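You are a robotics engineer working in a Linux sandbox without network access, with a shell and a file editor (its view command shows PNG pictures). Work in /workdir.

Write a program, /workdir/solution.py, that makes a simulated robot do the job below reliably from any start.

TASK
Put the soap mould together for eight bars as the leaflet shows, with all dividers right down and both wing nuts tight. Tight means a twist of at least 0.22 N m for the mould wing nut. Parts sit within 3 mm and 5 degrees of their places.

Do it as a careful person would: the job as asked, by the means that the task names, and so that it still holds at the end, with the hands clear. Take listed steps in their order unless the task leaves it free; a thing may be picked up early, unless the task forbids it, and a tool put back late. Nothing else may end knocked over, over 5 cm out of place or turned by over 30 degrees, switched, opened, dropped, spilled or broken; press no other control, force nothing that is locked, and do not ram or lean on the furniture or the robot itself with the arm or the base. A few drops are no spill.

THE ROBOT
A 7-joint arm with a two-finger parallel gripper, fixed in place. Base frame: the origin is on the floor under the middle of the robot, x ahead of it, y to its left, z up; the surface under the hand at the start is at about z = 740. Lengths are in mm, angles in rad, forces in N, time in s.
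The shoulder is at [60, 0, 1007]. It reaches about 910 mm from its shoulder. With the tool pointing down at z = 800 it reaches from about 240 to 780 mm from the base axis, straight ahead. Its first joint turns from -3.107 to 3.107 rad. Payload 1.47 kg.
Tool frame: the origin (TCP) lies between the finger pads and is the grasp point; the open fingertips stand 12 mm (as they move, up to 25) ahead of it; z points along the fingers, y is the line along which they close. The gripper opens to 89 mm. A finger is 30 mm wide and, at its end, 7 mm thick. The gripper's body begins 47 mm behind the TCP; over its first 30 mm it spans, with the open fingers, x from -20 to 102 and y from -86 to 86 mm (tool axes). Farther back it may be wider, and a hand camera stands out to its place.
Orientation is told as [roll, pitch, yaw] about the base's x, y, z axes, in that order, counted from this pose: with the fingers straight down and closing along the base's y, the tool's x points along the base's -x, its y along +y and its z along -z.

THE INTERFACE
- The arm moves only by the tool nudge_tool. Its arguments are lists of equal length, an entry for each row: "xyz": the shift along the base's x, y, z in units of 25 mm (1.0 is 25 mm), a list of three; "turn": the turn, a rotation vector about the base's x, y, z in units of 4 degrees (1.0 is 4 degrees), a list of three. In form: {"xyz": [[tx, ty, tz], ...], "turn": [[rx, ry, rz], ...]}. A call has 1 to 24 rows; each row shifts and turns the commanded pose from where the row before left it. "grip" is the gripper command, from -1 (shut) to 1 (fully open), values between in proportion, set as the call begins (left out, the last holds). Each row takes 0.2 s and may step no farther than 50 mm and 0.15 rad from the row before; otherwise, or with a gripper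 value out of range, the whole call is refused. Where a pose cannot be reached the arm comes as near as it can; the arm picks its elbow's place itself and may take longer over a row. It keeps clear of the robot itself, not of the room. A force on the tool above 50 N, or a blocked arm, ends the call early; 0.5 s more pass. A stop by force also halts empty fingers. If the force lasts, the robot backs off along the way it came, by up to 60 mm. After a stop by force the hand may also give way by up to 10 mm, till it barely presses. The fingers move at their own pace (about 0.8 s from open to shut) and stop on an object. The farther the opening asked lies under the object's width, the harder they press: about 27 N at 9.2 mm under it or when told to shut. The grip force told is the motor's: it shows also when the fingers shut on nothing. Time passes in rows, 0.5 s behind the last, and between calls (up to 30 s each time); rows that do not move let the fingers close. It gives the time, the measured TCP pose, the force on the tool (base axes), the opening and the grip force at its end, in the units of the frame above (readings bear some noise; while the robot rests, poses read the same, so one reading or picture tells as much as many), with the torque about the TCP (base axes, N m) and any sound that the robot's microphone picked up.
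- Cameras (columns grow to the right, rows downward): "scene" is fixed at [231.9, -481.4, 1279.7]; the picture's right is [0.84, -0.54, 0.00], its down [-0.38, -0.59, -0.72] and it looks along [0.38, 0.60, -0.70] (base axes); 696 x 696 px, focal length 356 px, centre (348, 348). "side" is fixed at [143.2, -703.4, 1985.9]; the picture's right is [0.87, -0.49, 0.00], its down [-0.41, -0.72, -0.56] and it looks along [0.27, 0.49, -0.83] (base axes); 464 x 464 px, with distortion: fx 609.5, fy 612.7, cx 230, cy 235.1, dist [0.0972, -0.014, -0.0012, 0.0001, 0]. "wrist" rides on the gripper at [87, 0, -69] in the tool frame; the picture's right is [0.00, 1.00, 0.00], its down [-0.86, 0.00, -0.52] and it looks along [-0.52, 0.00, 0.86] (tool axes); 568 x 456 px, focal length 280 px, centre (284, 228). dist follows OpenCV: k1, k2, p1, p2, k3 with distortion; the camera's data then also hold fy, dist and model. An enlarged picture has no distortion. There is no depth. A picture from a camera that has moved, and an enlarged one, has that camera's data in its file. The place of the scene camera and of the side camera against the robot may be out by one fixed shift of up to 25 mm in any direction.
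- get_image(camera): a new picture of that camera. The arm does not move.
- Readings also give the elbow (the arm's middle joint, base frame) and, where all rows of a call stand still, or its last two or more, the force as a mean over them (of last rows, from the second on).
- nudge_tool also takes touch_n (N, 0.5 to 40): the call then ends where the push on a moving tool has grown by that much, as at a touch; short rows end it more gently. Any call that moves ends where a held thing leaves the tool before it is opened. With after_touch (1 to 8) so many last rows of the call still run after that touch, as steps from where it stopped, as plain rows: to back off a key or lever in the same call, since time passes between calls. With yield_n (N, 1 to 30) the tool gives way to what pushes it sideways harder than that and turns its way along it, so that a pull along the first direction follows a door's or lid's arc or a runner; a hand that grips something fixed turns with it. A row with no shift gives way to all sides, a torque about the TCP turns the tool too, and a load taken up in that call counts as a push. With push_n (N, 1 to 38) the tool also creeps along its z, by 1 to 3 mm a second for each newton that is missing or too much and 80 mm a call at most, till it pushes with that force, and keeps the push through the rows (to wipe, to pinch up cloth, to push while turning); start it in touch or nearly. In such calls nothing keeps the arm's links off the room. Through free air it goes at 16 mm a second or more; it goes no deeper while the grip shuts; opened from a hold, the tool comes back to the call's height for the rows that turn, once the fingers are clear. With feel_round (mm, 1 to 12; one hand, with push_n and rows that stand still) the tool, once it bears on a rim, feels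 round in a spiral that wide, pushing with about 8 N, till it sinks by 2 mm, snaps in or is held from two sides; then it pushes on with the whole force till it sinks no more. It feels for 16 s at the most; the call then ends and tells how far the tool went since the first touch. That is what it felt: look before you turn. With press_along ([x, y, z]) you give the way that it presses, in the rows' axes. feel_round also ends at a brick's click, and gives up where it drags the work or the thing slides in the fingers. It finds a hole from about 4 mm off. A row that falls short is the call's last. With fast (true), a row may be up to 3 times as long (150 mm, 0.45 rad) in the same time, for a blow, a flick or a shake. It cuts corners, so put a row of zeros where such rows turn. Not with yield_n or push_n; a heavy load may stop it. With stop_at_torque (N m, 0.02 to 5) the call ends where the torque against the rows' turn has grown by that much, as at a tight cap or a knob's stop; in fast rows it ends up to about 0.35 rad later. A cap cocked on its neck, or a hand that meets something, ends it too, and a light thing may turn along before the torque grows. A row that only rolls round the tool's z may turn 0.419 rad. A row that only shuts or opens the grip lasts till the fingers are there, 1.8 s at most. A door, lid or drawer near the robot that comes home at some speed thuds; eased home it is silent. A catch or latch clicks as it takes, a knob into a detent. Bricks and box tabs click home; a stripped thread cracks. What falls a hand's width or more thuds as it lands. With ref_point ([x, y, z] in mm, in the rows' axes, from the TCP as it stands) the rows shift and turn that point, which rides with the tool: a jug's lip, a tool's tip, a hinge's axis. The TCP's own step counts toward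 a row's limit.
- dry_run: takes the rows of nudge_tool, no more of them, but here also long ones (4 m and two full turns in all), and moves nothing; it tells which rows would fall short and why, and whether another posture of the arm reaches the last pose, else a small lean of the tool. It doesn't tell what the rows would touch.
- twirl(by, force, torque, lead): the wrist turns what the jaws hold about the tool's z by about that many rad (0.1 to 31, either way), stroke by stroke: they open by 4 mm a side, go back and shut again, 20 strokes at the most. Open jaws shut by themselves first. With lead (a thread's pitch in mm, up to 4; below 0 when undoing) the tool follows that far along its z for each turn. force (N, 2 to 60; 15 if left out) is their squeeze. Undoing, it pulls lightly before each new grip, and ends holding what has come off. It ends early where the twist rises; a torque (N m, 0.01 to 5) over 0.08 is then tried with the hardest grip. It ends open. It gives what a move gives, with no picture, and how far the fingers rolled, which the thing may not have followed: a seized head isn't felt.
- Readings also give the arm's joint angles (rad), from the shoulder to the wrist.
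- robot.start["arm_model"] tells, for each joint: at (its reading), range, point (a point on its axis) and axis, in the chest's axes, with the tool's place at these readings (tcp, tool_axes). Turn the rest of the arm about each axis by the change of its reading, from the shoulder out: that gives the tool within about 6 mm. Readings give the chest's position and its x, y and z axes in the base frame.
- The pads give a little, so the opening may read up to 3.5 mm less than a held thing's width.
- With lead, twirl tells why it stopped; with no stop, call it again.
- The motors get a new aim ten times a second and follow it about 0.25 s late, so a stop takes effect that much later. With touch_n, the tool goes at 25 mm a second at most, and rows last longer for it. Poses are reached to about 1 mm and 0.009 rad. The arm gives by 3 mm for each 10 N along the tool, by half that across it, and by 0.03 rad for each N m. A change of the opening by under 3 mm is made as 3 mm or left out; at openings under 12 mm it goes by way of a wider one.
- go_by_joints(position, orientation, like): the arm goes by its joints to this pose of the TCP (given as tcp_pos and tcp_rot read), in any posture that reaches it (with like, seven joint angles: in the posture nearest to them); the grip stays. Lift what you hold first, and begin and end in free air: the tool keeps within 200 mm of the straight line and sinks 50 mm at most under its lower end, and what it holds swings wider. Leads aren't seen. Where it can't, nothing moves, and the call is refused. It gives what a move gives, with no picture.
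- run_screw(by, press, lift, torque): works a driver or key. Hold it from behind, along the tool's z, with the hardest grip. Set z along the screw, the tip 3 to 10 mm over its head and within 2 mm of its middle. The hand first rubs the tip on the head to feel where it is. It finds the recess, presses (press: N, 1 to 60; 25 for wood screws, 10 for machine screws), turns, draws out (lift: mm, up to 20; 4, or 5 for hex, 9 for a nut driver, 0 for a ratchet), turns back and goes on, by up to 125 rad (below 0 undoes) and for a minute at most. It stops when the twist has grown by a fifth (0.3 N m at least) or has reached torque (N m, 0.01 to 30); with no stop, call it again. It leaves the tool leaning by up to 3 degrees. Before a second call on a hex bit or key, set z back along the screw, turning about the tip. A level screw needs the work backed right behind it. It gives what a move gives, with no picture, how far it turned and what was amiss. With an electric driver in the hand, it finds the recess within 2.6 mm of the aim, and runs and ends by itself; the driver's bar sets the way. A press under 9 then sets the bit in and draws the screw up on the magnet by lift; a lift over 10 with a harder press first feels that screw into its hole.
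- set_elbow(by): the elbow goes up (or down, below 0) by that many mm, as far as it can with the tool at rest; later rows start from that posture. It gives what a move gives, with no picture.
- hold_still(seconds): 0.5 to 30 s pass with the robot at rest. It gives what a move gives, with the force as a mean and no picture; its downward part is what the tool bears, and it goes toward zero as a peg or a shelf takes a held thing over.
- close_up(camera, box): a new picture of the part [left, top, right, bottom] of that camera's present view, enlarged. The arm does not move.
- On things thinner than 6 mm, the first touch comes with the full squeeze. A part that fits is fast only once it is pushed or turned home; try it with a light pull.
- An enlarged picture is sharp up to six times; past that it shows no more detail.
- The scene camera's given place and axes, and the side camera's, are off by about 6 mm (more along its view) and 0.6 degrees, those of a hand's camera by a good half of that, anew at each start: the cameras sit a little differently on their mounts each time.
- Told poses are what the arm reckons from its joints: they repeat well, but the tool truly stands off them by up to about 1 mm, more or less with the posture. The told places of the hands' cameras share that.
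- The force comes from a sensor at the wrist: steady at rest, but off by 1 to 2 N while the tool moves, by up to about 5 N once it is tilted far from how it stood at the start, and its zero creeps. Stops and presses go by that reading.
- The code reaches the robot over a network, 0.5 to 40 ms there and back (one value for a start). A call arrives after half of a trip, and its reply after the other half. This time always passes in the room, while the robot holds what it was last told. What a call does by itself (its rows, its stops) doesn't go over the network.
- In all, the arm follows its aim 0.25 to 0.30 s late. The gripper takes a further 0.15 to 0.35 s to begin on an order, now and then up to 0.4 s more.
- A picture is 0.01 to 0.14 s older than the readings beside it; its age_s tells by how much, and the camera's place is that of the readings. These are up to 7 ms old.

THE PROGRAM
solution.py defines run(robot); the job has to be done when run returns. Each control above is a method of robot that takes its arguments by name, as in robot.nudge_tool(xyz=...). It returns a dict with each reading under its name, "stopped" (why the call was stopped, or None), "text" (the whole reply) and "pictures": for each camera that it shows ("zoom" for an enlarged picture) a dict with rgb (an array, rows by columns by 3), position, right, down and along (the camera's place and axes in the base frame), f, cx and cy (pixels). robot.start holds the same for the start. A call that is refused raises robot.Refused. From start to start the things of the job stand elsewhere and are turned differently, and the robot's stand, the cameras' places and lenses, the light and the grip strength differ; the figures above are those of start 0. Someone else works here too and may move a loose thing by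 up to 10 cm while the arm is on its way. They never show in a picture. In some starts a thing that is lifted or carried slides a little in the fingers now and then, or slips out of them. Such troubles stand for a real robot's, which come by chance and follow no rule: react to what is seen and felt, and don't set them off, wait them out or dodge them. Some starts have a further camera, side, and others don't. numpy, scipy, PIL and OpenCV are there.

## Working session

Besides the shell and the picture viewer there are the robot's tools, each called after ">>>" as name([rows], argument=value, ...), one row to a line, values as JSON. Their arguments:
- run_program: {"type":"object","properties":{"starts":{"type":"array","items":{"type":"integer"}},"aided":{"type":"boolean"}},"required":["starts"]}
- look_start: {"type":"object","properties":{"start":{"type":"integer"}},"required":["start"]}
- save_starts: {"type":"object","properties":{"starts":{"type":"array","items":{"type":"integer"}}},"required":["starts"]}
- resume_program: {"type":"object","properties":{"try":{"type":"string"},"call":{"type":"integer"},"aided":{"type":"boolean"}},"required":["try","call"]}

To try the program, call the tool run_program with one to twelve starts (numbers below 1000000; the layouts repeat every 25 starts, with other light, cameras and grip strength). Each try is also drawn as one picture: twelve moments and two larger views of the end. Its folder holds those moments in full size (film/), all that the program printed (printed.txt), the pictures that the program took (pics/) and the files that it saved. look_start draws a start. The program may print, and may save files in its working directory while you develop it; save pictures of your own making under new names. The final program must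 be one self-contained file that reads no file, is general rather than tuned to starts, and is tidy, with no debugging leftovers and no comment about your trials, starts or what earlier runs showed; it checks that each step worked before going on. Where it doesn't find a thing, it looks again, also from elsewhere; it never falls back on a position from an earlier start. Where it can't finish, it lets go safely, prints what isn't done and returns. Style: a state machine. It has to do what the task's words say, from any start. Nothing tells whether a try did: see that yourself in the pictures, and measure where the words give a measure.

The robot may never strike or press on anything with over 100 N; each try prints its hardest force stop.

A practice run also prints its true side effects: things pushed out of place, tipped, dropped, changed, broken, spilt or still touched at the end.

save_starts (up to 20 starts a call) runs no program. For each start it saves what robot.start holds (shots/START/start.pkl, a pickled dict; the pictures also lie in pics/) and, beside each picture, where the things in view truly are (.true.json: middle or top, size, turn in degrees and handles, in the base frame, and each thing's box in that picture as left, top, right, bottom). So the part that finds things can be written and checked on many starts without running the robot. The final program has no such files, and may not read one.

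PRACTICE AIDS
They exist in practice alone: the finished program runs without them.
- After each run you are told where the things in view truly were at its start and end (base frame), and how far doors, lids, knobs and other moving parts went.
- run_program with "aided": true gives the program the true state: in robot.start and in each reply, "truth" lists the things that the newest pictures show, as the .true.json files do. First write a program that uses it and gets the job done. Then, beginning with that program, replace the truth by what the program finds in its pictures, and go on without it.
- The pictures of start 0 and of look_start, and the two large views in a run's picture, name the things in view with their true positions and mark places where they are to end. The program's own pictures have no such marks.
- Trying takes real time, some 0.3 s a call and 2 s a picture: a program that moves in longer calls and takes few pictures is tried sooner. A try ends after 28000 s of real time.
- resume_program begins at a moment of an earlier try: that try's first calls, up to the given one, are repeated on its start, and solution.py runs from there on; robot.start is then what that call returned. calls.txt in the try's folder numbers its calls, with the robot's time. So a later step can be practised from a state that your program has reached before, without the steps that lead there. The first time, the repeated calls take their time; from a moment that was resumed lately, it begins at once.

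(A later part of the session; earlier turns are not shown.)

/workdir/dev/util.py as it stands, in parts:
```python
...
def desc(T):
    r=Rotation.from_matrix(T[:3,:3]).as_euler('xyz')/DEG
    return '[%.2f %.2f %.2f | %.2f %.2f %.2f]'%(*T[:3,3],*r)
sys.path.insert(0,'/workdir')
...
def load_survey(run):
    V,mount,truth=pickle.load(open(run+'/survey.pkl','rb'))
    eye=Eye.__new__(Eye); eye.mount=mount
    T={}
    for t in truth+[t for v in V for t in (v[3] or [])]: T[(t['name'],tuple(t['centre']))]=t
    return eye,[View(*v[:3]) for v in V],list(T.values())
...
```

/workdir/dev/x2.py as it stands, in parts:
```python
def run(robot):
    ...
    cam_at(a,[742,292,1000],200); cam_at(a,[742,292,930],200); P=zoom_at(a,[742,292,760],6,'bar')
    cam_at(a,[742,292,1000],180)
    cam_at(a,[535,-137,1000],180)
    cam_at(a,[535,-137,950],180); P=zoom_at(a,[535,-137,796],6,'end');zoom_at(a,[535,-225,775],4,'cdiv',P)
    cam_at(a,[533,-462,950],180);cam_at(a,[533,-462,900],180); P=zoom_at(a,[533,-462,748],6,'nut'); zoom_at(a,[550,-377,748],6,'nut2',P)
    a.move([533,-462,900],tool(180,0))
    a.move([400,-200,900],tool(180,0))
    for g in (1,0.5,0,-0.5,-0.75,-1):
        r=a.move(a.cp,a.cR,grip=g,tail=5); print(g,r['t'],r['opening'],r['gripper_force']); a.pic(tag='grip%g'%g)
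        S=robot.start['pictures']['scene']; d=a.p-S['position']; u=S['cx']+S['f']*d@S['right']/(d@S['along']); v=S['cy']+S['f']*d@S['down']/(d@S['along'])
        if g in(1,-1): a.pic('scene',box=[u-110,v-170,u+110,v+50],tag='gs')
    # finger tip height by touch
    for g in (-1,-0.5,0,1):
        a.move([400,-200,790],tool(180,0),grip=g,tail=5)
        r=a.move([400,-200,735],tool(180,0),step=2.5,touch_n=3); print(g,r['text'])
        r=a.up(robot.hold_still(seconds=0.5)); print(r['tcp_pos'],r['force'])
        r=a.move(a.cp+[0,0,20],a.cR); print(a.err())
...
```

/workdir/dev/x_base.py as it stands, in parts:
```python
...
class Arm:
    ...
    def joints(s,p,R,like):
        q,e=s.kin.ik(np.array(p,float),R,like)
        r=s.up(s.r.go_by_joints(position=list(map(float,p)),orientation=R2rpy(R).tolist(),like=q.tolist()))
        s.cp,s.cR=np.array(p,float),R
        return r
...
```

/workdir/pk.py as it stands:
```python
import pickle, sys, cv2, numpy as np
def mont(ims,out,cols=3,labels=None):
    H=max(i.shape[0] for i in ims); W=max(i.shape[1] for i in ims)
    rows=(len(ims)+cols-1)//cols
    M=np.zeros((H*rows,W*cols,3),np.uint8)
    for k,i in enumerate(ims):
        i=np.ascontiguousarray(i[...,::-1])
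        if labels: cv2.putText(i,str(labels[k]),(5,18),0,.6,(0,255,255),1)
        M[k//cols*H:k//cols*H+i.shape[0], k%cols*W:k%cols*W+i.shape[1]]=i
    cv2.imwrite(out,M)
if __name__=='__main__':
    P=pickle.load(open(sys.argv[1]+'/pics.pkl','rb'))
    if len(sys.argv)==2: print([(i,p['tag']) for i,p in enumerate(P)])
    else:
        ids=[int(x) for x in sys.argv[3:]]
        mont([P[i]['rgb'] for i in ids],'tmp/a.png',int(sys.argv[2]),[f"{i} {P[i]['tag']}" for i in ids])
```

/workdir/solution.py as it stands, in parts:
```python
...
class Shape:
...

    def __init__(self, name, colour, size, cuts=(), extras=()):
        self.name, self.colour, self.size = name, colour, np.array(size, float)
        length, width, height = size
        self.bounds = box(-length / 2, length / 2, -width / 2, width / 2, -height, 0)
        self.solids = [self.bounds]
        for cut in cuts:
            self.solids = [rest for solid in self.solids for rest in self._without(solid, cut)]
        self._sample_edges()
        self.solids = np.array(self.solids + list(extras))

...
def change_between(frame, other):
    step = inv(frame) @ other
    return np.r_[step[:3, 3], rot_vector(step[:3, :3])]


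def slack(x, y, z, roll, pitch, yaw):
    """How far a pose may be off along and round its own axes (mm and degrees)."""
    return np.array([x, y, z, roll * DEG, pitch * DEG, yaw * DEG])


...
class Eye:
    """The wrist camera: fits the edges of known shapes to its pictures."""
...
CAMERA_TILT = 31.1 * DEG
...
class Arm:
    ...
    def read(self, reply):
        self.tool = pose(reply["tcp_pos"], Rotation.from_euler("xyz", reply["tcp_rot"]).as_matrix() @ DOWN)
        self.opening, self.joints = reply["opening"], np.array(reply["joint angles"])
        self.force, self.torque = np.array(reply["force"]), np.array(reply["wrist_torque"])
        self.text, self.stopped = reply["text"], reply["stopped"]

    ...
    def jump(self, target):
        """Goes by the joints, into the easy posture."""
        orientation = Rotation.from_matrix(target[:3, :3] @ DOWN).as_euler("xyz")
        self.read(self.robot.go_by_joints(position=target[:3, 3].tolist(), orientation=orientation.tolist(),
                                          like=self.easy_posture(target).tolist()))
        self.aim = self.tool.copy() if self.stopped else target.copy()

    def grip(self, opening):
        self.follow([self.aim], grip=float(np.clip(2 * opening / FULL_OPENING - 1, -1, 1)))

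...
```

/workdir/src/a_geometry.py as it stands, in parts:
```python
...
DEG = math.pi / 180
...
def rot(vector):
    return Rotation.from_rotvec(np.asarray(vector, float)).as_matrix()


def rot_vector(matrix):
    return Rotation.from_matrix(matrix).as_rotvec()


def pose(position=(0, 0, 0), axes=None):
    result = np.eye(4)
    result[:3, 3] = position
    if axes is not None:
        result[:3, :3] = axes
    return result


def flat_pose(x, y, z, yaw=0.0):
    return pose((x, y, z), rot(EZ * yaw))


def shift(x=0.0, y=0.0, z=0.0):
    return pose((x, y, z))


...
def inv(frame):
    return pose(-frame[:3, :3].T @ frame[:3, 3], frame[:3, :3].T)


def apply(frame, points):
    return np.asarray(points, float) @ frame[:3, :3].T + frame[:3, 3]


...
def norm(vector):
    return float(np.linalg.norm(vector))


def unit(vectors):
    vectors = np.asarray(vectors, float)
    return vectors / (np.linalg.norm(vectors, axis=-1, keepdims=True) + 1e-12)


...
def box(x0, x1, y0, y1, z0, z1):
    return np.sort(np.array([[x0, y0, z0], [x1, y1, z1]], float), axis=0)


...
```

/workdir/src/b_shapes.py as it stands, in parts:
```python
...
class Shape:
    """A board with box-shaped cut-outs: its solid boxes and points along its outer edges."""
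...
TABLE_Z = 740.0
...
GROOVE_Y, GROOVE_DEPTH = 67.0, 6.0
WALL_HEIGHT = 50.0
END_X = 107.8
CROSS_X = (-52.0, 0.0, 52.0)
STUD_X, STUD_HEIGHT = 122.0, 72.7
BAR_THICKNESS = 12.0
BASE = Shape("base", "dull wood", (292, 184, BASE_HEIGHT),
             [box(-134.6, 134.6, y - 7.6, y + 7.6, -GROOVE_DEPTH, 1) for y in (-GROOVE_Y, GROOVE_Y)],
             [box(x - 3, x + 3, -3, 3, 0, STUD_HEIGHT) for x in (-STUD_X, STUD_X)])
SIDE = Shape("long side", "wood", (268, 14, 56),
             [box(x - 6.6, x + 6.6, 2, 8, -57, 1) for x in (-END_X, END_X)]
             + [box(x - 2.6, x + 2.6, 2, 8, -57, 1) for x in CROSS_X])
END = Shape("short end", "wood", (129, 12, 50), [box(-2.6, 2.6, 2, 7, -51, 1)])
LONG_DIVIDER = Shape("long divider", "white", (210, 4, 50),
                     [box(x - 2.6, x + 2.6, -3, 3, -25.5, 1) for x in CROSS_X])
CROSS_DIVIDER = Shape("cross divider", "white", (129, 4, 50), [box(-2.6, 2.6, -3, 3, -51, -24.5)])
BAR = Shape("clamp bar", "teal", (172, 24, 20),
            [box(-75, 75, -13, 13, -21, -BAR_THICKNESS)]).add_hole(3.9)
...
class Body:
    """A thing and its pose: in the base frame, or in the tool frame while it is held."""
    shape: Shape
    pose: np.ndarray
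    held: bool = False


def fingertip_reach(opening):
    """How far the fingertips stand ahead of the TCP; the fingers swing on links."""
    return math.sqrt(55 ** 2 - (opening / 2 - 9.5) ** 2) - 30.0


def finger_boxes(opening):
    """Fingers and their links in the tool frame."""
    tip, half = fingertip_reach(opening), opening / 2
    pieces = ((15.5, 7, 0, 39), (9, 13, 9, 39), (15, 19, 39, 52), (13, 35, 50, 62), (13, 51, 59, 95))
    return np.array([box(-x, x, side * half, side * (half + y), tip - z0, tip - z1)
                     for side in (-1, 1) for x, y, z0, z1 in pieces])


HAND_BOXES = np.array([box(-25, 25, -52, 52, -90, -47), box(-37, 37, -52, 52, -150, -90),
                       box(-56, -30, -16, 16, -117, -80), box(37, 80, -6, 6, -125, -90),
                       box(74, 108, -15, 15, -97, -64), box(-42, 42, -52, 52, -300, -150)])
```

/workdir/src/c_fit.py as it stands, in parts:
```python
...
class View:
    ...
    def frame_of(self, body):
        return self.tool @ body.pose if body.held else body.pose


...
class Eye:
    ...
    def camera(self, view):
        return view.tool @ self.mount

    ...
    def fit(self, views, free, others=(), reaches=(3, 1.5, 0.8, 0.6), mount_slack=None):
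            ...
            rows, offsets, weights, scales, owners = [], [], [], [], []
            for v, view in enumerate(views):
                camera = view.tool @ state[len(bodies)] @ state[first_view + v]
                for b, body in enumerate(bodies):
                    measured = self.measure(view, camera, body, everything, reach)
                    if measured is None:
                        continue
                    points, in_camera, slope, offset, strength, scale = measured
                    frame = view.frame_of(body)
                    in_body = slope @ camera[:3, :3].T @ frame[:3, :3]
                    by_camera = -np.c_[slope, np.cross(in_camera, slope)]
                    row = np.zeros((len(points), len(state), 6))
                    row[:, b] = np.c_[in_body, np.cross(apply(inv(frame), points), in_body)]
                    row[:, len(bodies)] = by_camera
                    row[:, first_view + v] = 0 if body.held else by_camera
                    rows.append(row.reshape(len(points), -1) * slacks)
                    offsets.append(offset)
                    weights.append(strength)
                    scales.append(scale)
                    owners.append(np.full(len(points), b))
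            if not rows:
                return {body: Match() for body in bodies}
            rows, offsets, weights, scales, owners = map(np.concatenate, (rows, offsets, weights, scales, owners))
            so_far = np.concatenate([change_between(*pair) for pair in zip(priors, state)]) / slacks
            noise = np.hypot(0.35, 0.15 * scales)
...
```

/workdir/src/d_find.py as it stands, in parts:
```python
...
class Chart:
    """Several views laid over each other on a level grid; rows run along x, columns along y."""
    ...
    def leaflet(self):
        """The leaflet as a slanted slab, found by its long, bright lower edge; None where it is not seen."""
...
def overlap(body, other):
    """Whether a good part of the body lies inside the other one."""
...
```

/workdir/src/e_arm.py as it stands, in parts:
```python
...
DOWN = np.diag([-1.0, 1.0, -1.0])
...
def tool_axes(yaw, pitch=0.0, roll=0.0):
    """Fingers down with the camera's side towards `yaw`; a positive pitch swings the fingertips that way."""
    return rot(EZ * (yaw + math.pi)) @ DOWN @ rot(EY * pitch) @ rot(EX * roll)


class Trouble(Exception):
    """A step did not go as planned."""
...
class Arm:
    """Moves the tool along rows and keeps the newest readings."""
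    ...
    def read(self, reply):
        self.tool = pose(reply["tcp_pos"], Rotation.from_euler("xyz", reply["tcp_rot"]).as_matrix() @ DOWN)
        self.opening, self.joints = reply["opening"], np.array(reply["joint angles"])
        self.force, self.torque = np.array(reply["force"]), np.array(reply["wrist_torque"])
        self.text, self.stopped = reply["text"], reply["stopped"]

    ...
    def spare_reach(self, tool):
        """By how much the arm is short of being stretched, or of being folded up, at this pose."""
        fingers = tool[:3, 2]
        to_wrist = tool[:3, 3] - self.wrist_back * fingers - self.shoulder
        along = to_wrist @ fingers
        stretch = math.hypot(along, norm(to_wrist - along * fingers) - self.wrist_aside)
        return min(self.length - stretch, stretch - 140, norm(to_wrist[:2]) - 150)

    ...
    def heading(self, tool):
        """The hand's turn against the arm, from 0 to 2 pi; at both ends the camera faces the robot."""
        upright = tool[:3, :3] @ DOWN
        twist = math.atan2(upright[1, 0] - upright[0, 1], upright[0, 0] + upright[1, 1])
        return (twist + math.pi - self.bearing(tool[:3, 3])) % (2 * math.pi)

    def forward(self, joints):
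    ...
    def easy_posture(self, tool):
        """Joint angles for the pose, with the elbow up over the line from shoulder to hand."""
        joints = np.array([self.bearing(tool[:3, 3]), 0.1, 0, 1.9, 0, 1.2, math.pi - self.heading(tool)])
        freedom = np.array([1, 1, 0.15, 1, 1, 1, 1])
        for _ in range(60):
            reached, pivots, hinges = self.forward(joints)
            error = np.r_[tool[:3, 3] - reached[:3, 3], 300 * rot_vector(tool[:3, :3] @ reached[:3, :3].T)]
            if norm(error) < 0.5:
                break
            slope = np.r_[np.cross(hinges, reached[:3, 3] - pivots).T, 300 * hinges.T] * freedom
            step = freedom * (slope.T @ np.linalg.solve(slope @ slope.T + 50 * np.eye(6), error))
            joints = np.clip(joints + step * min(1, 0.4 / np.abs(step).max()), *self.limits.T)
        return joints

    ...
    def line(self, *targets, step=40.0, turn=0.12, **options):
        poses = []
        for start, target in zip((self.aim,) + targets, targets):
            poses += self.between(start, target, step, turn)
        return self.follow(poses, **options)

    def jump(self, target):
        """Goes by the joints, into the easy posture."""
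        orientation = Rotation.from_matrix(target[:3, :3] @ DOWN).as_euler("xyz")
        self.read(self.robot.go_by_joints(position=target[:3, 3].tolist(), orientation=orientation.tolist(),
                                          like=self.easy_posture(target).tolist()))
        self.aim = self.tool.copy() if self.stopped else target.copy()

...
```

View /workdir/tmp/a.png

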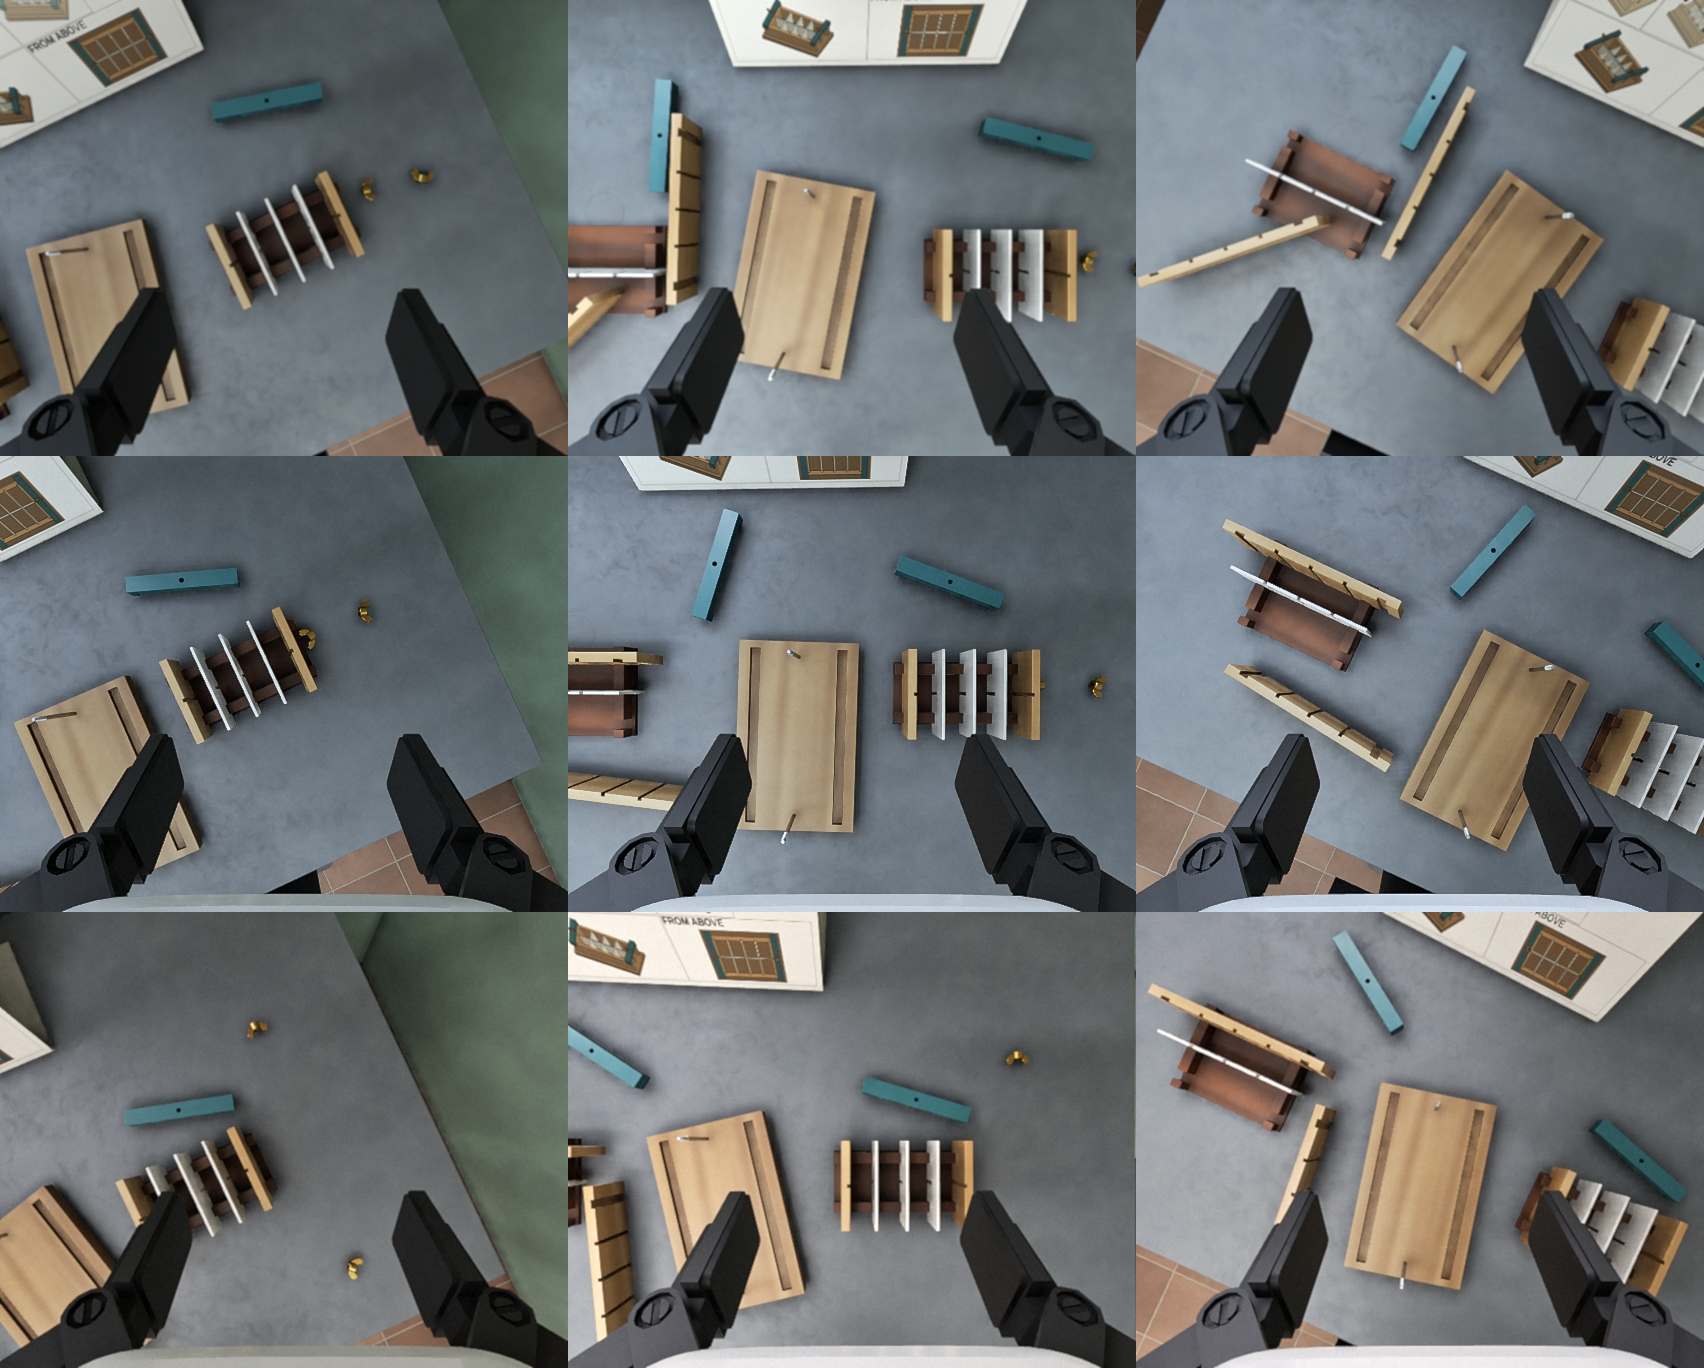

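```bash
cd /workdir && python3 - <<'E'
import re
def sub(f,a,b,c=1):
    s=open(f).read(); assert a in s,(f,a); open(f,'w').write(s.replace(a,b) if c==0 else s.replace(a,b,c))
sub('src/b_shapes.py','''    """A thing and its pose: in the base frame, or in the tool frame while it is held."""
    shape: Shape
    pose: np.ndarray
    held: bool = False
''','''    """A thing and its pose: in the room, on the body that carries it, or in the tool frame while it is held."""
    shape: Shape
    pose: np.ndarray
    held: bool = False
    carrier: "Body" = None

    @property
    def frame(self):
        return self.carrier.frame @ self.pose if self.carrier else self.pose
''')
sub('src/c_fit.py','if body.held else body.pose\n','if body.held else body.frame\n')
sub('src/c_fit.py','''                    frame = view.frame_of(body)
                    in_body = slope @ camera[:3, :3].T @ frame[:3, :3]
                    by_camera = -np.c_[slope, np.cross(in_camera, slope)]
                    row = np.zeros((len(points), len(state), 6))
                    row[:, b] = np.c_[in_body, np.cross(apply(inv(frame), points), in_body)]
''','''                    by_camera = -np.c_[slope, np.cross(in_camera, slope)]
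                    row = np.zeros((len(points), len(state), 6))
                    for mover in {body, body.carrier} & set(bodies):
                        frame = view.frame_of(mover)
                        in_body = slope @ camera[:3, :3].T @ frame[:3, :3]
                        row[:, bodies.index(mover)] = np.c_[in_body, np.cross(apply(inv(frame), points), in_body)]
''')
sub('src/e_arm.py','''        """The hand's turn against the arm, from 0 to 2 pi; at both ends the camera faces the robot."""
        upright = tool[:3, :3] @ DOWN
        twist = math.atan2(upright[1, 0] - upright[0, 1], upright[0, 0] + upright[1, 1])
        return (twist + math.pi - self.bearing(tool[:3, 3])) % (2 * math.pi)
''','''        """The hand's turn against the arm: 0 with the camera on the outer side; the wrist cannot pass pi."""
        upright = tool[:3, :3] @ tool_axes(self.bearing(tool[:3, 3])).T
        return math.atan2(upright[1, 0] - upright[0, 1], upright[0, 0] + upright[1, 1])
''')
sub('src/e_arm.py','math.pi - self.heading(tool)])','-self.heading(tool)])')
sub('src/e_arm.py','''    def jump(self, target):''','''    def polar(self, tool):
        """Bearing, distance and height of a pose, the hand's heading and its lean."""
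        bearing, heading = self.bearing(tool[:3, 3]), self.heading(tool)
        lean = rot_vector(tool_axes(bearing + heading).T @ tool[:3, :3])
        return np.r_[bearing, norm(tool[:2, 3] - self.shoulder[:2]), tool[2, 3], heading, lean]

    def from_polar(self, values):
        bearing, distance, height, heading = values[:4]
        position = self.shoulder[:2] + distance * np.array([math.cos(bearing), math.sin(bearing)])
        return pose(np.r_[position, height], tool_axes(bearing + heading) @ rot(values[4:]))

    def aloft(self, tool, height):
        """The pose raised to the height, and drawn in as far as the arm's reach asks."""
        values = self.polar(tool)
        values[2] = max(values[2], height)
        while self.spare_reach(self.from_polar(values)) < 6 and values[1] > 500:
            values[1] -= 2
        return values

    def travel(self, target, height):
        """Goes up to the height, round the shoulder at a middling distance, out again and down to the target."""
        first, last = self.aloft(self.aim, height), self.aloft(target, height)
        stations = [first, last]
        if abs(first[0] - last[0]) > 0.15 or abs(first[3] - last[3]) > 0.3:
            stations[1:1] = first.copy(), last.copy()
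            for station in stations[1:3]:
                station[1] = np.clip(station[1], 340, 540)
        way = [self.from_polar(first)]
        for start, stop in zip(stations, stations[1:]):
            count = math.ceil(np.max(np.abs(stop - start) / (0.07, 40, 40, 0.12, 0.1, 0.1, 0.1)))
            way += [self.from_polar(start + (stop - start) * (k + 1) / count) for k in range(count)]
        if not self.line(*way, step=48, turn=0.145, touch_n=None):
            raise Trouble("the way was blocked: " + self.stopped)
        if abs(self.joints[2]) > 0.3:
            self.read(self.robot.set_elbow(by=100))
        if not self.line(target, step=20):
            raise Trouble("the way down was blocked: " + self.stopped)

    def settle(self, target, tolerance=0.25):
        """Goes to the pose and takes out what the readings show to be left over, sideways."""
        aim = target
        for _ in range(5):
            self.line(aim)
            error = target[:3, 3] - self.tool[:3, 3]
            if norm(error[:2]) < tolerance:
                break
            aim = shift(*np.clip(0.6 * error, -0.5, 0.5)) @ aim

    def lower(self, depth, force, step=1.0):
        """Goes straight down until it touches with this force; tells whether it did."""
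        return not self.line(shift(z=-depth) @ self.aim, step=step, touch_n=force)

    def jump(self, target):''')
sub('src/e_arm.py',', touch_n=None)',')')
E
cat > src/f_plan.py <<'E'
# ---------------------------------------------------------------- planning grasps

TABLE = Body(Shape("table", "grey", (30, 30, 30)), pose((0, 0, TABLE_Z)))
TABLE.shape.solids = box(-2000, 2000, -2000, 2000, -100, 0)[None]
TRAVEL_Z = 925.0
REACH_MARGIN = 12.0


@dataclass(eq=False)
class Seat:
    """A place in the mould, in the frame of the base; a part meets it `entry` mm before it is home."""
    name: str
    shape: Shape
    pose: np.ndarray
    entry: float
    part: Body = None


def mould_seats():
    """The seats in the order of the leaflet."""
    quarter, bar_top = math.pi / 2, WALL_HEIGHT + BAR_THICKNESS
    return ([Seat("a long side", SIDE, flat_pose(0, y, WALL_HEIGHT, yaw), GROOVE_DEPTH)
             for y, yaw in ((-GROOVE_Y, 0), (GROOVE_Y, math.pi))]
            + [Seat("a short end", END, flat_pose(x, 0, WALL_HEIGHT, yaw), WALL_HEIGHT)
               for x, yaw in ((-END_X, -quarter), (END_X, quarter))]
            + [Seat("the long divider", LONG_DIVIDER, flat_pose(0, 0, WALL_HEIGHT), WALL_HEIGHT)]
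            + [Seat("a cross divider", CROSS_DIVIDER, flat_pose(x, 0, WALL_HEIGHT, quarter), WALL_HEIGHT)
               for x in CROSS_X]
            + [Seat("a clamp bar", BAR, flat_pose(x, 0, bar_top, quarter), STUD_HEIGHT - WALL_HEIGHT)
               for x in (-STUD_X, STUD_X)])


def separation(frame, solids, other_frame, other_solids):
    """A lower bound on the distance between two sets of boxes; below zero where they overlap."""
    own, other = frame[:3, :3].T, other_frame[:3, :3].T
    crossed = np.cross(own[:, None], other[None]).reshape(-1, 3)
    axes = np.r_[own, other, unit(crossed[np.linalg.norm(crossed, axis=1) > 0.05])]
    (middle, half), (other_middle, other_half) = (
        (apply(f, boxes.mean(axis=1)) @ axes.T, (boxes[:, 1] - boxes[:, 0]) / 2 @ np.abs(axes @ f[:3, :3]).T)
        for f, boxes in ((frame, solids), (other_frame, other_solids)))
    return (np.abs(middle[:, None] - other_middle) - half[:, None] - other_half).max(axis=2).min()


def hand_clearance(tool, opening, bodies):
    hand = np.r_[finger_boxes(opening), HAND_BOXES]
    return min((separation(tool, hand, body.frame, body.shape.solids) for body in bodies), default=math.inf)


@dataclass
class Grasp:
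    """The tool's pose in the part's frame as the fingers close, and once they have drawn the part square."""
    closing: np.ndarray
    holding: np.ndarray
    cost: float


def loose_opening(shape):
    return shape.size[1] + 14


def grasps(shape):
    """Ways to take a board by its faces: along it, to either side, and with the hand leaning."""
    depth = 10.0 if shape is BAR else 20.0
    offsets = {END: (-31, 31), CROSS_DIVIDER: (-31, 31), BAR: (0, -20, 20, -40, 40)}.get(
        shape, (0, -25, 25, -50, 50, -75, 75))
    pitches = (0, -8, 8, -16, 16) if shape in (END, CROSS_DIVIDER) else (0, -8, 8, -16, 16, -24, 24, -32, 32)
    rolls = (0, -8, 8, -16, 16) if shape is BAR else (0,)
    back = shift(z=-fingertip_reach(shape.size[1]))
    for offset, yaw, pitch, roll in itertools.product(offsets, (0, math.pi), pitches, rolls):
        tip = (offset, 0, 15.5 * abs(math.sin(pitch * DEG)) - depth)
        closing, holding = (pose(tip, tool_axes(yaw, pitch * DEG, r * DEG)) @ back for r in (roll, 0))
        yield Grasp(closing, holding, abs(offset) / 25 + abs(pitch) / 6 + abs(roll) / 4)


@dataclass
class Plan:
    part: Body
    seat: Seat
    goal: np.ndarray
    grasp: Grasp


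def strain(arm, tool, rise):
    """How awkward it is for the arm to come down onto a pose from `rise` mm above it."""
    spare = min(arm.spare_reach(tool), arm.spare_reach(shift(z=rise) @ tool))
    turn = abs(arm.heading(tool))
    if spare < REACH_MARGIN or turn > 176 * DEG:
        return math.inf
    return max(0.0, 30 - spare) / 10 + max(0.0, turn - 150 * DEG) / (5 * DEG) + 0.1 * turn


def plan_move(arm, base, parts, seats, things):
    """The easiest way to bring one of the parts into one of the seats, or None."""
    shape, options = seats[0].shape, []
    goals = [(seat, seat.pose @ turn) for seat in seats
             for turn in ([np.eye(4)] if shape in (SIDE, END) else [np.eye(4), HALF_TURN])]
    for grasp in grasps(shape):
        puts = [strain(arm, base.pose @ goal @ grasp.holding, seat.entry + 10) for seat, goal in goals]
        for part in parts:
            take = grasp.cost + strain(arm, part.frame @ grasp.closing, 50)
            options += [(take + put, Plan(part, seat, goal, grasp))
                        for put, (seat, goal) in zip(puts, goals) if take + put < math.inf]
    best, opening = (math.inf, None), loose_opening(shape)
    for cost, plan in sorted(options, key=lambda option: option[0]):
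        if cost >= best[0]:
            break
        around = [thing for thing in things if thing is not plan.part]
        room = min(hand_clearance(shift(z=rise) @ tool, opening, around) for rise in (0, 40)
                   for tool in (plan.part.frame @ plan.grasp.closing, base.pose @ plan.goal @ plan.grasp.holding))
        if room > 1:
            best = min(best, (cost + max(0.0, 6 - room) / 2, plan), key=lambda option: option[0])
    return best[1]


E
cat > dev/t10.py <<'E'
exec(open('/workdir/dev/util.py').read())
st=pickle.load(open('shots/0/start.pkl','rb'))
class R: start=st
arm=Arm(R)
SH={'long mould side':SIDE,'short mould end':END,'long divider':LONG_DIVIDER,'cross divider':CROSS_DIVIDER,'teal clamp bar':BAR}
for s in range(12):
    eye,V,T=load_survey('runs/006_start%d'%s); t0=time.time()
    t=[t for t in T if 'base' in t['name']][0]; base=Body(BASE,flat_pose(*t['centre'][:2],760,t['yaw']*DEG))
    loose=[Body(SH[t['name']],flat_pose(*t['centre'][:2],t['centre'][2]+SH[t['name']].size[2]/2,t['yaw']*DEG)) for t in T if t['name'] in SH]
    L=Chart(eye,V,box(170,1000,-720,760,0,0),3.0).leaflet()
    seats=mould_seats(); out=[]
    while any(x.part is None for x in seats):
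        sh=[x for x in seats if x.part is None][0].shape
        things=[TABLE,base,L]+loose+[x.part for x in seats if x.part]
        p=plan_move(arm,base,[b for b in loose if b.shape is sh],[x for x in seats if x.shape is sh and not x.part],things)
        if p is None:
            out.append('NONE '+sh.name); [x for x in seats if x.part is None][0].part=Body(sh,[x for x in seats if x.part is None][0].pose,carrier=base); continue
        a=p.part.frame@p.grasp.closing; b=base.pose@p.goal@p.grasp.holding
        lean=arm.polar(a)[4:6]/DEG
        out.append('%s(o%d l%d,%d h%d>%d r%d,%d)'%(sh.name.split()[0][0]+sh.name.split()[1][0],apply(p.grasp.closing,[0,0,24.5])[0],*lean.round(),arm.heading(a)/DEG,arm.heading(b)/DEG,arm.spare_reach(a),arm.spare_reach(b)))
        loose.remove(p.part); p.seat.part=Body(sh,p.goal,carrier=base)
    print(s,'%.1f'%(time.time()-t0),' '.join(o for o in out if 'cd' not in o[:2]))
E
python3 dev/t10.py
```

```text
0 0.8 ls(o0 l0,0 h-25>-27 r104,218) ls(o0 l0,0 h-98>-12 r149,244) se(o-31 l0,0 h15>59 r198,180) se(o31 l0,0 h31>70 r128,134) ld(o0 l0,0 h51>-20 r113,245) cb(o-20 l0,8 h-27>66 r33,135) cb(o0 l8,0 h-80>73 r22,127)
1 0.7 ls(o0 l0,0 h-12>23 r212,221) ls(o0 l0,-24 h-126>35 r33,57) se(o-31 l0,0 h20>-62 r183,82) se(o31 l0,0 h35>-49 r100,247) ld(o0 l0,0 h55>30 r143,191) cb(o0 l0,0 h34>-51 r35,221) cb(o0 l0,0 h58>-65 r71,80)
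2 0.6 ls(o0 l0,0 h25>89 r150,248) ls(o0 l0,0 h52>-90 r182,127) se(o-31 l0,0 h20>-11 r183,152) se(o31 l0,0 h35>10 r100,154) ld(o0 l0,0 h55>89 r143,194) cb(o0 l0,0 h-63>12 r71,178) cb(o0 l0,16 h0>-13 r35,249)
3 0.8 ls(o0 l0,0 h40>-20 r208,236) ls(o0 l0,8 h53>-4 r25,205) se(o-31 l0,0 h8>69 r160,160) se(o31 l0,0 h25>76 r108,144) ld(o0 l0,0 h50>-12 r43,253) cb(o0 l-8,0 h82>73 r46,142) cb(o0 l0,16 h-33>80 r30,142)
4 1.3 ls(o0 l0,0 h27>9 r125,207) ls(o0 l0,0 h-118>-5 r126,212) se(o-31 l0,0 h25>-85 r164,105) se(o31 l0,0 h39>-82 r70,190) ld(o0 l0,0 h59>2 r170,214) cb(o20 l0,16 h-49>-90 r30,87) cb(o0 l8,8 h-60>-87 r29,178)
5 0.9 ls(o0 l0,0 h9>-13 r138,168) ls(o0 l0,0 h-117>0 r113,182) se(o-31 l0,0 h20>78 r183,228) se(o31 l0,0 h35>82 r100,69) ld(o0 l0,0 h55>-6 r143,179) cb(o0 l-8,8 h55>82 r33,209) cb(o-40 l0,24 h35>89 r33,54)
6 0.8 ls(o0 l0,0 h57>88 r101,168) ls(o0 l0,0 h80>88 r55,207) se(o-31 l0,0 h20>-13 r183,190) se(o31 l0,0 h35>10 r100,195) ld(o0 l0,0 h55>88 r143,235) cb(o0 l0,0 h-61>12 r63,219) cb(o0 l0,0 h78>-15 r36,213)
7 0.7 ls(o0 l0,0 h10>-37 r179,162) ls(o0 l0,0 h-32>-17 r195,100) se(o-31 l0,0 h15>44 r198,60) se(o31 l0,0 h31>64 r128,234) ld(o0 l0,0 h51>-28 r113,125) cb(o0 l-8,0 h81>47 r27,37) cb(o-40 l0,16 h-13>74 r33,210)
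8 0.8 ls(o0 l0,0 h-42>-19 r220,233) ls(o-50 l0,8 h47>-4 r35,159) se(o-31 l0,0 h-1>69 r216,163) se(o31 l0,0 h17>77 r191,140) ld(o0 l0,8 h41>-12 r37,219) cb(o0 l0,0 h82>73 r112,145) cb(o-40 l0,16 h26>84 r31,139)
9 0.9 ls(o0 l0,0 h53>1 r73,179) ls(o0 l0,0 h42>-17 r170,198) se(o-31 l0,0 h15>72 r198,87) se(o31 l0,0 h31>79 r128,214) ld(o0 l0,0 h51>-8 r113,183) cb(o0 l0,0 h66>78 r34,73) cb(o20 l-8,24 h45>87 r31,201)
10 0.7 ls(o0 l0,0 h50>4 r42,202) ls(o0 l0,0 h73>-13 r193,212) se(o-31 l0,0 h9>78 r209,101) se(o31 l0,0 h27>83 r152,197) ld(o0 l0,0 h47>-4 r81,202) cb(o0 l0,0 h15>83 r53,89) cb(o40 l0,16 h11>91 r31,177)
11 0.6 ls(o0 l0,0 h43>2 r210,133) ls(o0 l0,0 h57>15 r101,112) se(o31 l0,0 h35>-75 r100,225) se(o31 l0,0 h22>-84 r240,23) ld(o0 l0,0 h55>8 r143,126) cb(o0 l0,0 h-41>-78 r28,242) NONE clamp bar
```

```bash
cd /workdir && cat > src/g_job.py <<'E'
# ---------------------------------------------------------------- the job

FIXED = np.full(6, 1e-6)
ON_TABLE = slack(3, 3, 0.7, 0.08, 0.08, 1)
IN_SEAT = slack(0.6, 0.6, 0.2, 0.3, 0.05, 0.3)
IN_FINGERS = slack(2, 0.1, 1.5, 0.1, 1.5, 0.1)


class Job:
    """A state machine: each state is a method that gives the next one."""

    def __init__(self, robot):
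        self.arm = Arm(robot)
        self.eye = Eye(robot.start["pictures"]["wrist"], self.arm.tool)
        self.base, self.fixtures, self.loose = None, [TABLE], []
        self.seats, self.plan = mould_seats(), None

    def run(self):
        state = self.survey
        while state:
            state = state()

    @property
    def placed(self):
        return [seat.part for seat in self.seats if seat.part]

    @property
    def things(self):
        return self.fixtures + [self.base] + self.placed + self.loose

    def overhead(self, point, height, yaw=None):
        """The tool's pose at which the camera looks straight down on the point."""
        axes = tool_axes(self.arm.bearing(point) if yaw is None else yaw, CAMERA_TILT)
        return pose(np.r_[point[:2], height] - axes @ self.eye.mount[:3, 3], axes)

    def calibrate(self):
        """Fits the camera's seat on the hand to views of the base with the hand turned different ways."""
        arm, middle = self.arm, self.base.pose[:3, 3]
        bearing = arm.bearing(middle)
        arm.travel(self.overhead(middle, 1100), 1000)
        views = [arm.look()]
        for turn in (-90 * DEG, 90 * DEG):
            arm.travel(pose(np.r_[middle[:2], 935], tool_axes(bearing + turn)), 935)
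            views.append(arm.look())
        self.eye.fit(views, {self.base: slack(8, 8, 0.7, 0.05, 0.05, 2)}, self.loose, (9, 7, 5, 3, 2, 1.2, 0.8),
                     mount_slack=slack(3, 3, 3, 0.4, 0.4, 0.4))
        return self.choose

    def choose(self):
        empty = [seat for seat in self.seats if not seat.part]
        if not empty:
            return None
        shape = empty[0].shape
        self.plan = plan_move(self.arm, self.base, [part for part in self.loose if part.shape is shape],
                              [seat for seat in empty if seat.shape is shape], self.things)
        return self.approach

    def approach(self):
        arm, part, grasp = self.arm, self.plan.part, self.plan.grasp
        arm.grip(loose_opening(part.shape))
        arm.travel(shift(z=50) @ part.frame @ grasp.closing, TRAVEL_Z)
        self.eye.fit([arm.look()], {part: slack(5, 4, 1, 0.3, 0.5, 2)}, self.things, (5, 3, 1.5, 0.8))
        return self.take

    def take(self):
        arm, part, grasp = self.arm, self.plan.part, self.plan.grasp
        target = part.frame @ grasp.closing
        arm.line(shift(z=30) @ target, step=15)
        if arm.lower(30, 6, step=5):
            raise Trouble("the fingers met something beside the " + part.shape.name)
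        arm.settle(target, 0.4)
        arm.grip(0)
        part.pose, part.held = inv(grasp.holding), True
        arm.holding = True
        arm.line(shift(z=45) @ arm.aim, step=8)
        return self.carry

    def sight_mould(self):
        """Takes a picture and fits the mould and the held part to it."""
        view, held = self.arm.look(), [part for part in self.loose if part.held]
        self.eye.fit([view], {self.base: ON_TABLE, **dict.fromkeys(self.placed, FIXED),
                              **dict.fromkeys(held, IN_FINGERS)}, self.things, (4, 2.5, 1.5))
        return self.eye.fit([view], {self.base: ON_TABLE, **dict.fromkeys(self.placed, IN_SEAT),
                                     **dict.fromkeys(held, IN_FINGERS / 3)}, self.things, (1.2, 0.8, 0.6))

    def home(self):
        """Where the held part is to end: between the grooves that take it, as they really stand."""
        seat, goal = self.plan.seat, self.plan.goal
        holders = {END: SIDE, CROSS_DIVIDER: SIDE, LONG_DIVIDER: END}.get(seat.shape)
        if holders:
            ends = []
            for holder in (other for other in self.seats if other.shape is holders):
                groove = apply(inv(holder.pose), seat.pose[:3, 3])[0], 2, 0
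                ends.append(apply(inv(goal) @ holder.part.pose, groove))
            left, right = sorted(ends, key=lambda end: end[0])
            goal = goal @ flat_pose(*(left + right)[:2] / 2, 0, math.atan2(*(right - left)[1::-1]))
        return self.base.pose @ goal

    def carry(self):
        arm, plan = self.arm, self.plan
        arm.travel(shift(z=plan.seat.entry + 12) @ self.home() @ inv(plan.part.pose), TRAVEL_Z)
        self.sight_mould()
        return self.insert

    def insert(self):
        arm, plan = self.arm, self.plan
        entry = plan.seat.entry
        arm.line(shift(z=entry + 3) @ self.home() @ inv(plan.part.pose), step=5)
        self.sight_mould()
        home = self.home()
        for along, across in ((0, 0), (0, 0.6), (0, -0.6), (0.7, 0), (-0.7, 0)):
            target = home @ shift(along, across) @ inv(plan.part.pose)
            arm.settle(shift(z=entry + 2) @ target)
            if not arm.lower(6, 5):
                arm.lower(entry - 1, 8, step=2)
            if arm.tool[2, 3] - target[2, 3] < 1:
                return self.release
        raise Trouble("the %s does not go in" % plan.part.shape.name)

    def release(self):
        arm, plan = self.arm, self.plan
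        part = plan.part
        arm.holding = False
        part.pose, part.held, part.carrier = inv(self.base.pose) @ self.home(), False, self.base
        self.loose.remove(part)
        plan.seat.part = part
        arm.grip(loose_opening(part.shape))
        arm.line(shift(z=50) @ arm.aim, step=10)
        self.sight_mould()
        return self.choose


def run(robot):
    Job(robot).run()
E
cat > dev/hooks.py <<'E'

# ======== dev hooks
import pickle, traceback, time
np.set_printoptions(precision=2, suppress=True, linewidth=200)
LOG=open('log.txt','w'); VIEWS=[]; CALLS=[0]
def log(*a): print(*a,file=LOG,flush=True)
def desc(T):
    r=Rotation.from_matrix(T[:3,:3]).as_euler('xyz')/DEG
    return '[%.2f %.2f %.2f | %.2f %.2f %.2f]'%(*T[:3,3],*r)
class Spy:
    def __init__(s,robot): s.r=robot; s.start=robot.start; s.Refused=robot.Refused; s.truth=robot.start.get('truth'); s.all={}; s.note(robot.start)
    def note(s,r):
        if r.get('truth'):
            s.truth=r['truth']
            for t in r['truth']: s.all[(t['name'],tuple(t['centre']))]=t
    def __getattr__(s,n):
        f=getattr(s.r,n)
        def g(**k):
            CALLS[0]+=1; r=f(**k); s.note(r)
            if 'tcp_pos' in r:
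                o={a:(round(b,2) if isinstance(b,float) else b) for a,b in k.items() if a not in('xyz','turn','like','position','orientation')}
                log('  #%d t%.0f %s%s%s p%s F%s M%s o%.1f g%.0f %s'%(CALLS[0],r['t'],n[:5],len(k.get('xyz',[])) or '',o or '',np.array(r['tcp_pos']),np.array(r['force']),np.array(r['wrist_torque']),r['opening'],r['gripper_force'],r['stopped'] or ''),*[l for l in r['text'].split('\n') if 'ound' in l or n in('twirl',) or 'feel_round' in k or 'short' in l])
            return r
        return g
_look=Arm.look
def look(self,window=None):
    v=_look(self,window); v.n=len(VIEWS); VIEWS.append(v); v.call=CALLS[0]; return v
Arm.look=look
_fit=Eye.fit
def fit(self,views,free,others=(),*a,**k):
    before={b:b.pose.copy() for b in free}
    m=_fit(self,views,free,others,*a,**k)
    if len(views)<=3 and not getattr(self,'quiet',0):
        log('  fit v%s'%[v.n for v in views],'; '.join('%s%s %d/%d d%s'%(b.shape.name,'*' if b.held else '',m[b].found,m[b].seen,change_between(before[b],b.pose)*[1,1,1,57.3,57.3,57.3]) for b in free if free[b].max()>1e-5))
        for v in views: v.bodies=[(b.shape.name,v.frame_of(b).copy()) for b in list(free)]; v.mount=self.mount.copy()
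    return m
Eye.fit=fit
SH={'long mould side':SIDE,'short mould end':END,'long divider':LONG_DIVIDER,'cross divider':CROSS_DIVIDER,'teal clamp bar':BAR}
def truth_survey(self):
    arm=self.arm
    arm.line(pose(np.r_[arm.tool[:2,3],1060],arm.tool[:3,:3]))
    arm.jump(self.overhead(np.array([600.,0,0]),1190)); V=[]
    for az in (0,-40,40):
        arm.travel(self.overhead(np.array([60+540*math.cos(az*DEG),540*math.sin(az*DEG),0]),1190),0); V.append(arm.look())
    T=list(arm.robot.all.values()); self.T=T
    t=[t for t in T if 'base' in t['name']][0]; self.base=Body(BASE,flat_pose(*t['centre'][:2],760,t['yaw']*DEG))
    self.loose=[Body(SH[t['name']],flat_pose(*t['centre'][:2],t['centre'][2]+SH[t['name']].size[2]/2,t['yaw']*DEG)) for t in T if t['name'] in SH]
    L=Chart(self.eye,V,box(170,1000,-720,760,0,0),3.0).leaflet()
    if L: self.fixtures.append(L)
    return self.calibrate
def wrap_states():
    for name,f in list(vars(Job).items()):
        if callable(f) and f.__code__.co_argcount==1 and name not in('run','home','sight_mould','__init__') and 'self.' in 'self.':
            def mk(f,name):
                def g(self):
                    log('==',name,self.plan.seat.name if self.plan else ''); return f(self)
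                g.__name__=name
                return g
            setattr(Job,name,mk(f,name))
def dump():
    pickle.dump([dict({k:x for k,x in vars(v).items() if k!='_keys'},rgb=np.clip(v.rgb,0,255).astype(np.uint8)) for v in VIEWS],open('views.pkl','wb'))
def run(robot):
    wrap_states(); job=Job(Spy(robot)); t0=time.process_time()
    try: job.run()
    except Exception: log(traceback.format_exc()); print(traceback.format_exc()[-400:])
    for s in job.seats:
        if s.part: log(s.name,desc(inv(s.pose)@s.part.pose))
    log('cpu',time.process_time()-t0); dump()
E
cat > dev/x5.py <<'E'
Job.survey=truth_survey
E
cat > mk <<'E'
#!/bin/sh
cd /workdir; cat src/[a-y]_*.py dev/hooks.py "$@" > solution.py; python3 -m py_compile solution.py
E
chmod +x mk; ./mk dev/x5.py
```

```text
(no output)
```

>>> run_program(starts=[0], aided=true)

```text
start 0: the program ran to its end; ended at 447 s after 327 calls; force stops 0; side effects: none; picture: runs/007_start0/film.png
truly, at the start (base frame, mm): soap mould base middle [529.0, 79.0, 786.0], turned -11.0 degrees; long mould side middle [409.0, 455.0, 772.0], turned -46.0 degrees; long mould side middle [627.0, 248.0, 768.0], turned 178.0 degrees; short mould end middle [535.0, -137.0, 771.0], turned -180.0 degrees; short mould end middle [535.0, -313.0, 771.0], turned 0.0 degrees; long divider middle [535.0, 382.0, 771.0], turned -90.0 degrees; cross divider middle [535.0, -181.0, 771.0], turned 0.0 degrees; cross divider middle [535.0, -225.0, 771.0], turned 0.0 degrees; cross divider middle [535.0, -269.0, 771.0], turned 0.0 degrees; teal clamp bar middle [742.0, 292.0, 750.0], turned -3.0 degrees; teal clamp bar middle [740.0, -289.0, 750.0], turned 76.0 degrees; mould wing nut middle [533.0,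 -462.0, 748.0], turned 54.0 degrees; mould wing nut middle [550.0, -377.0, 748.0], turned -15.0 degrees
truly, at the end (base frame, mm): soap mould base middle [529.0, 79.0, 786.0], turned -11.0 degrees; long mould side middle [518.0, 13.0, 783.0], turned -11.0 degrees; long mould side middle [542.0, 145.0, 783.0], turned 170.0 degrees; short mould end middle [423.0, 98.0, 786.0], turned -101.0 degrees; short mould end middle [636.0, 58.0, 786.0], turned 80.0 degrees; long divider middle [530.0, 78.0, 786.0], turned 170.0 degrees; cross divider middle [479.0, 88.0, 786.0], turned 80.0 degrees; cross divider middle [530.0, 78.0, 786.0], turned 80.0 degrees; cross divider middle [582.0, 69.0, 786.0], turned 79.0 degrees; teal clamp bar middle [410.0, 102.0, 813.0], turned 80.0 degrees; teal clamp bar middle [650.0, 57.0, 813.0], turned -100.0 degrees; mould wing nut middle [533.0, -462.0, 748.0], turned 54.0 degrees; mould wing nut middle [550.0, -377.0, 748.0], turned -15.0 degrees; soap mould leaflet middle [957.0, -23.0, 873.0], turned -89.0 degrees
```

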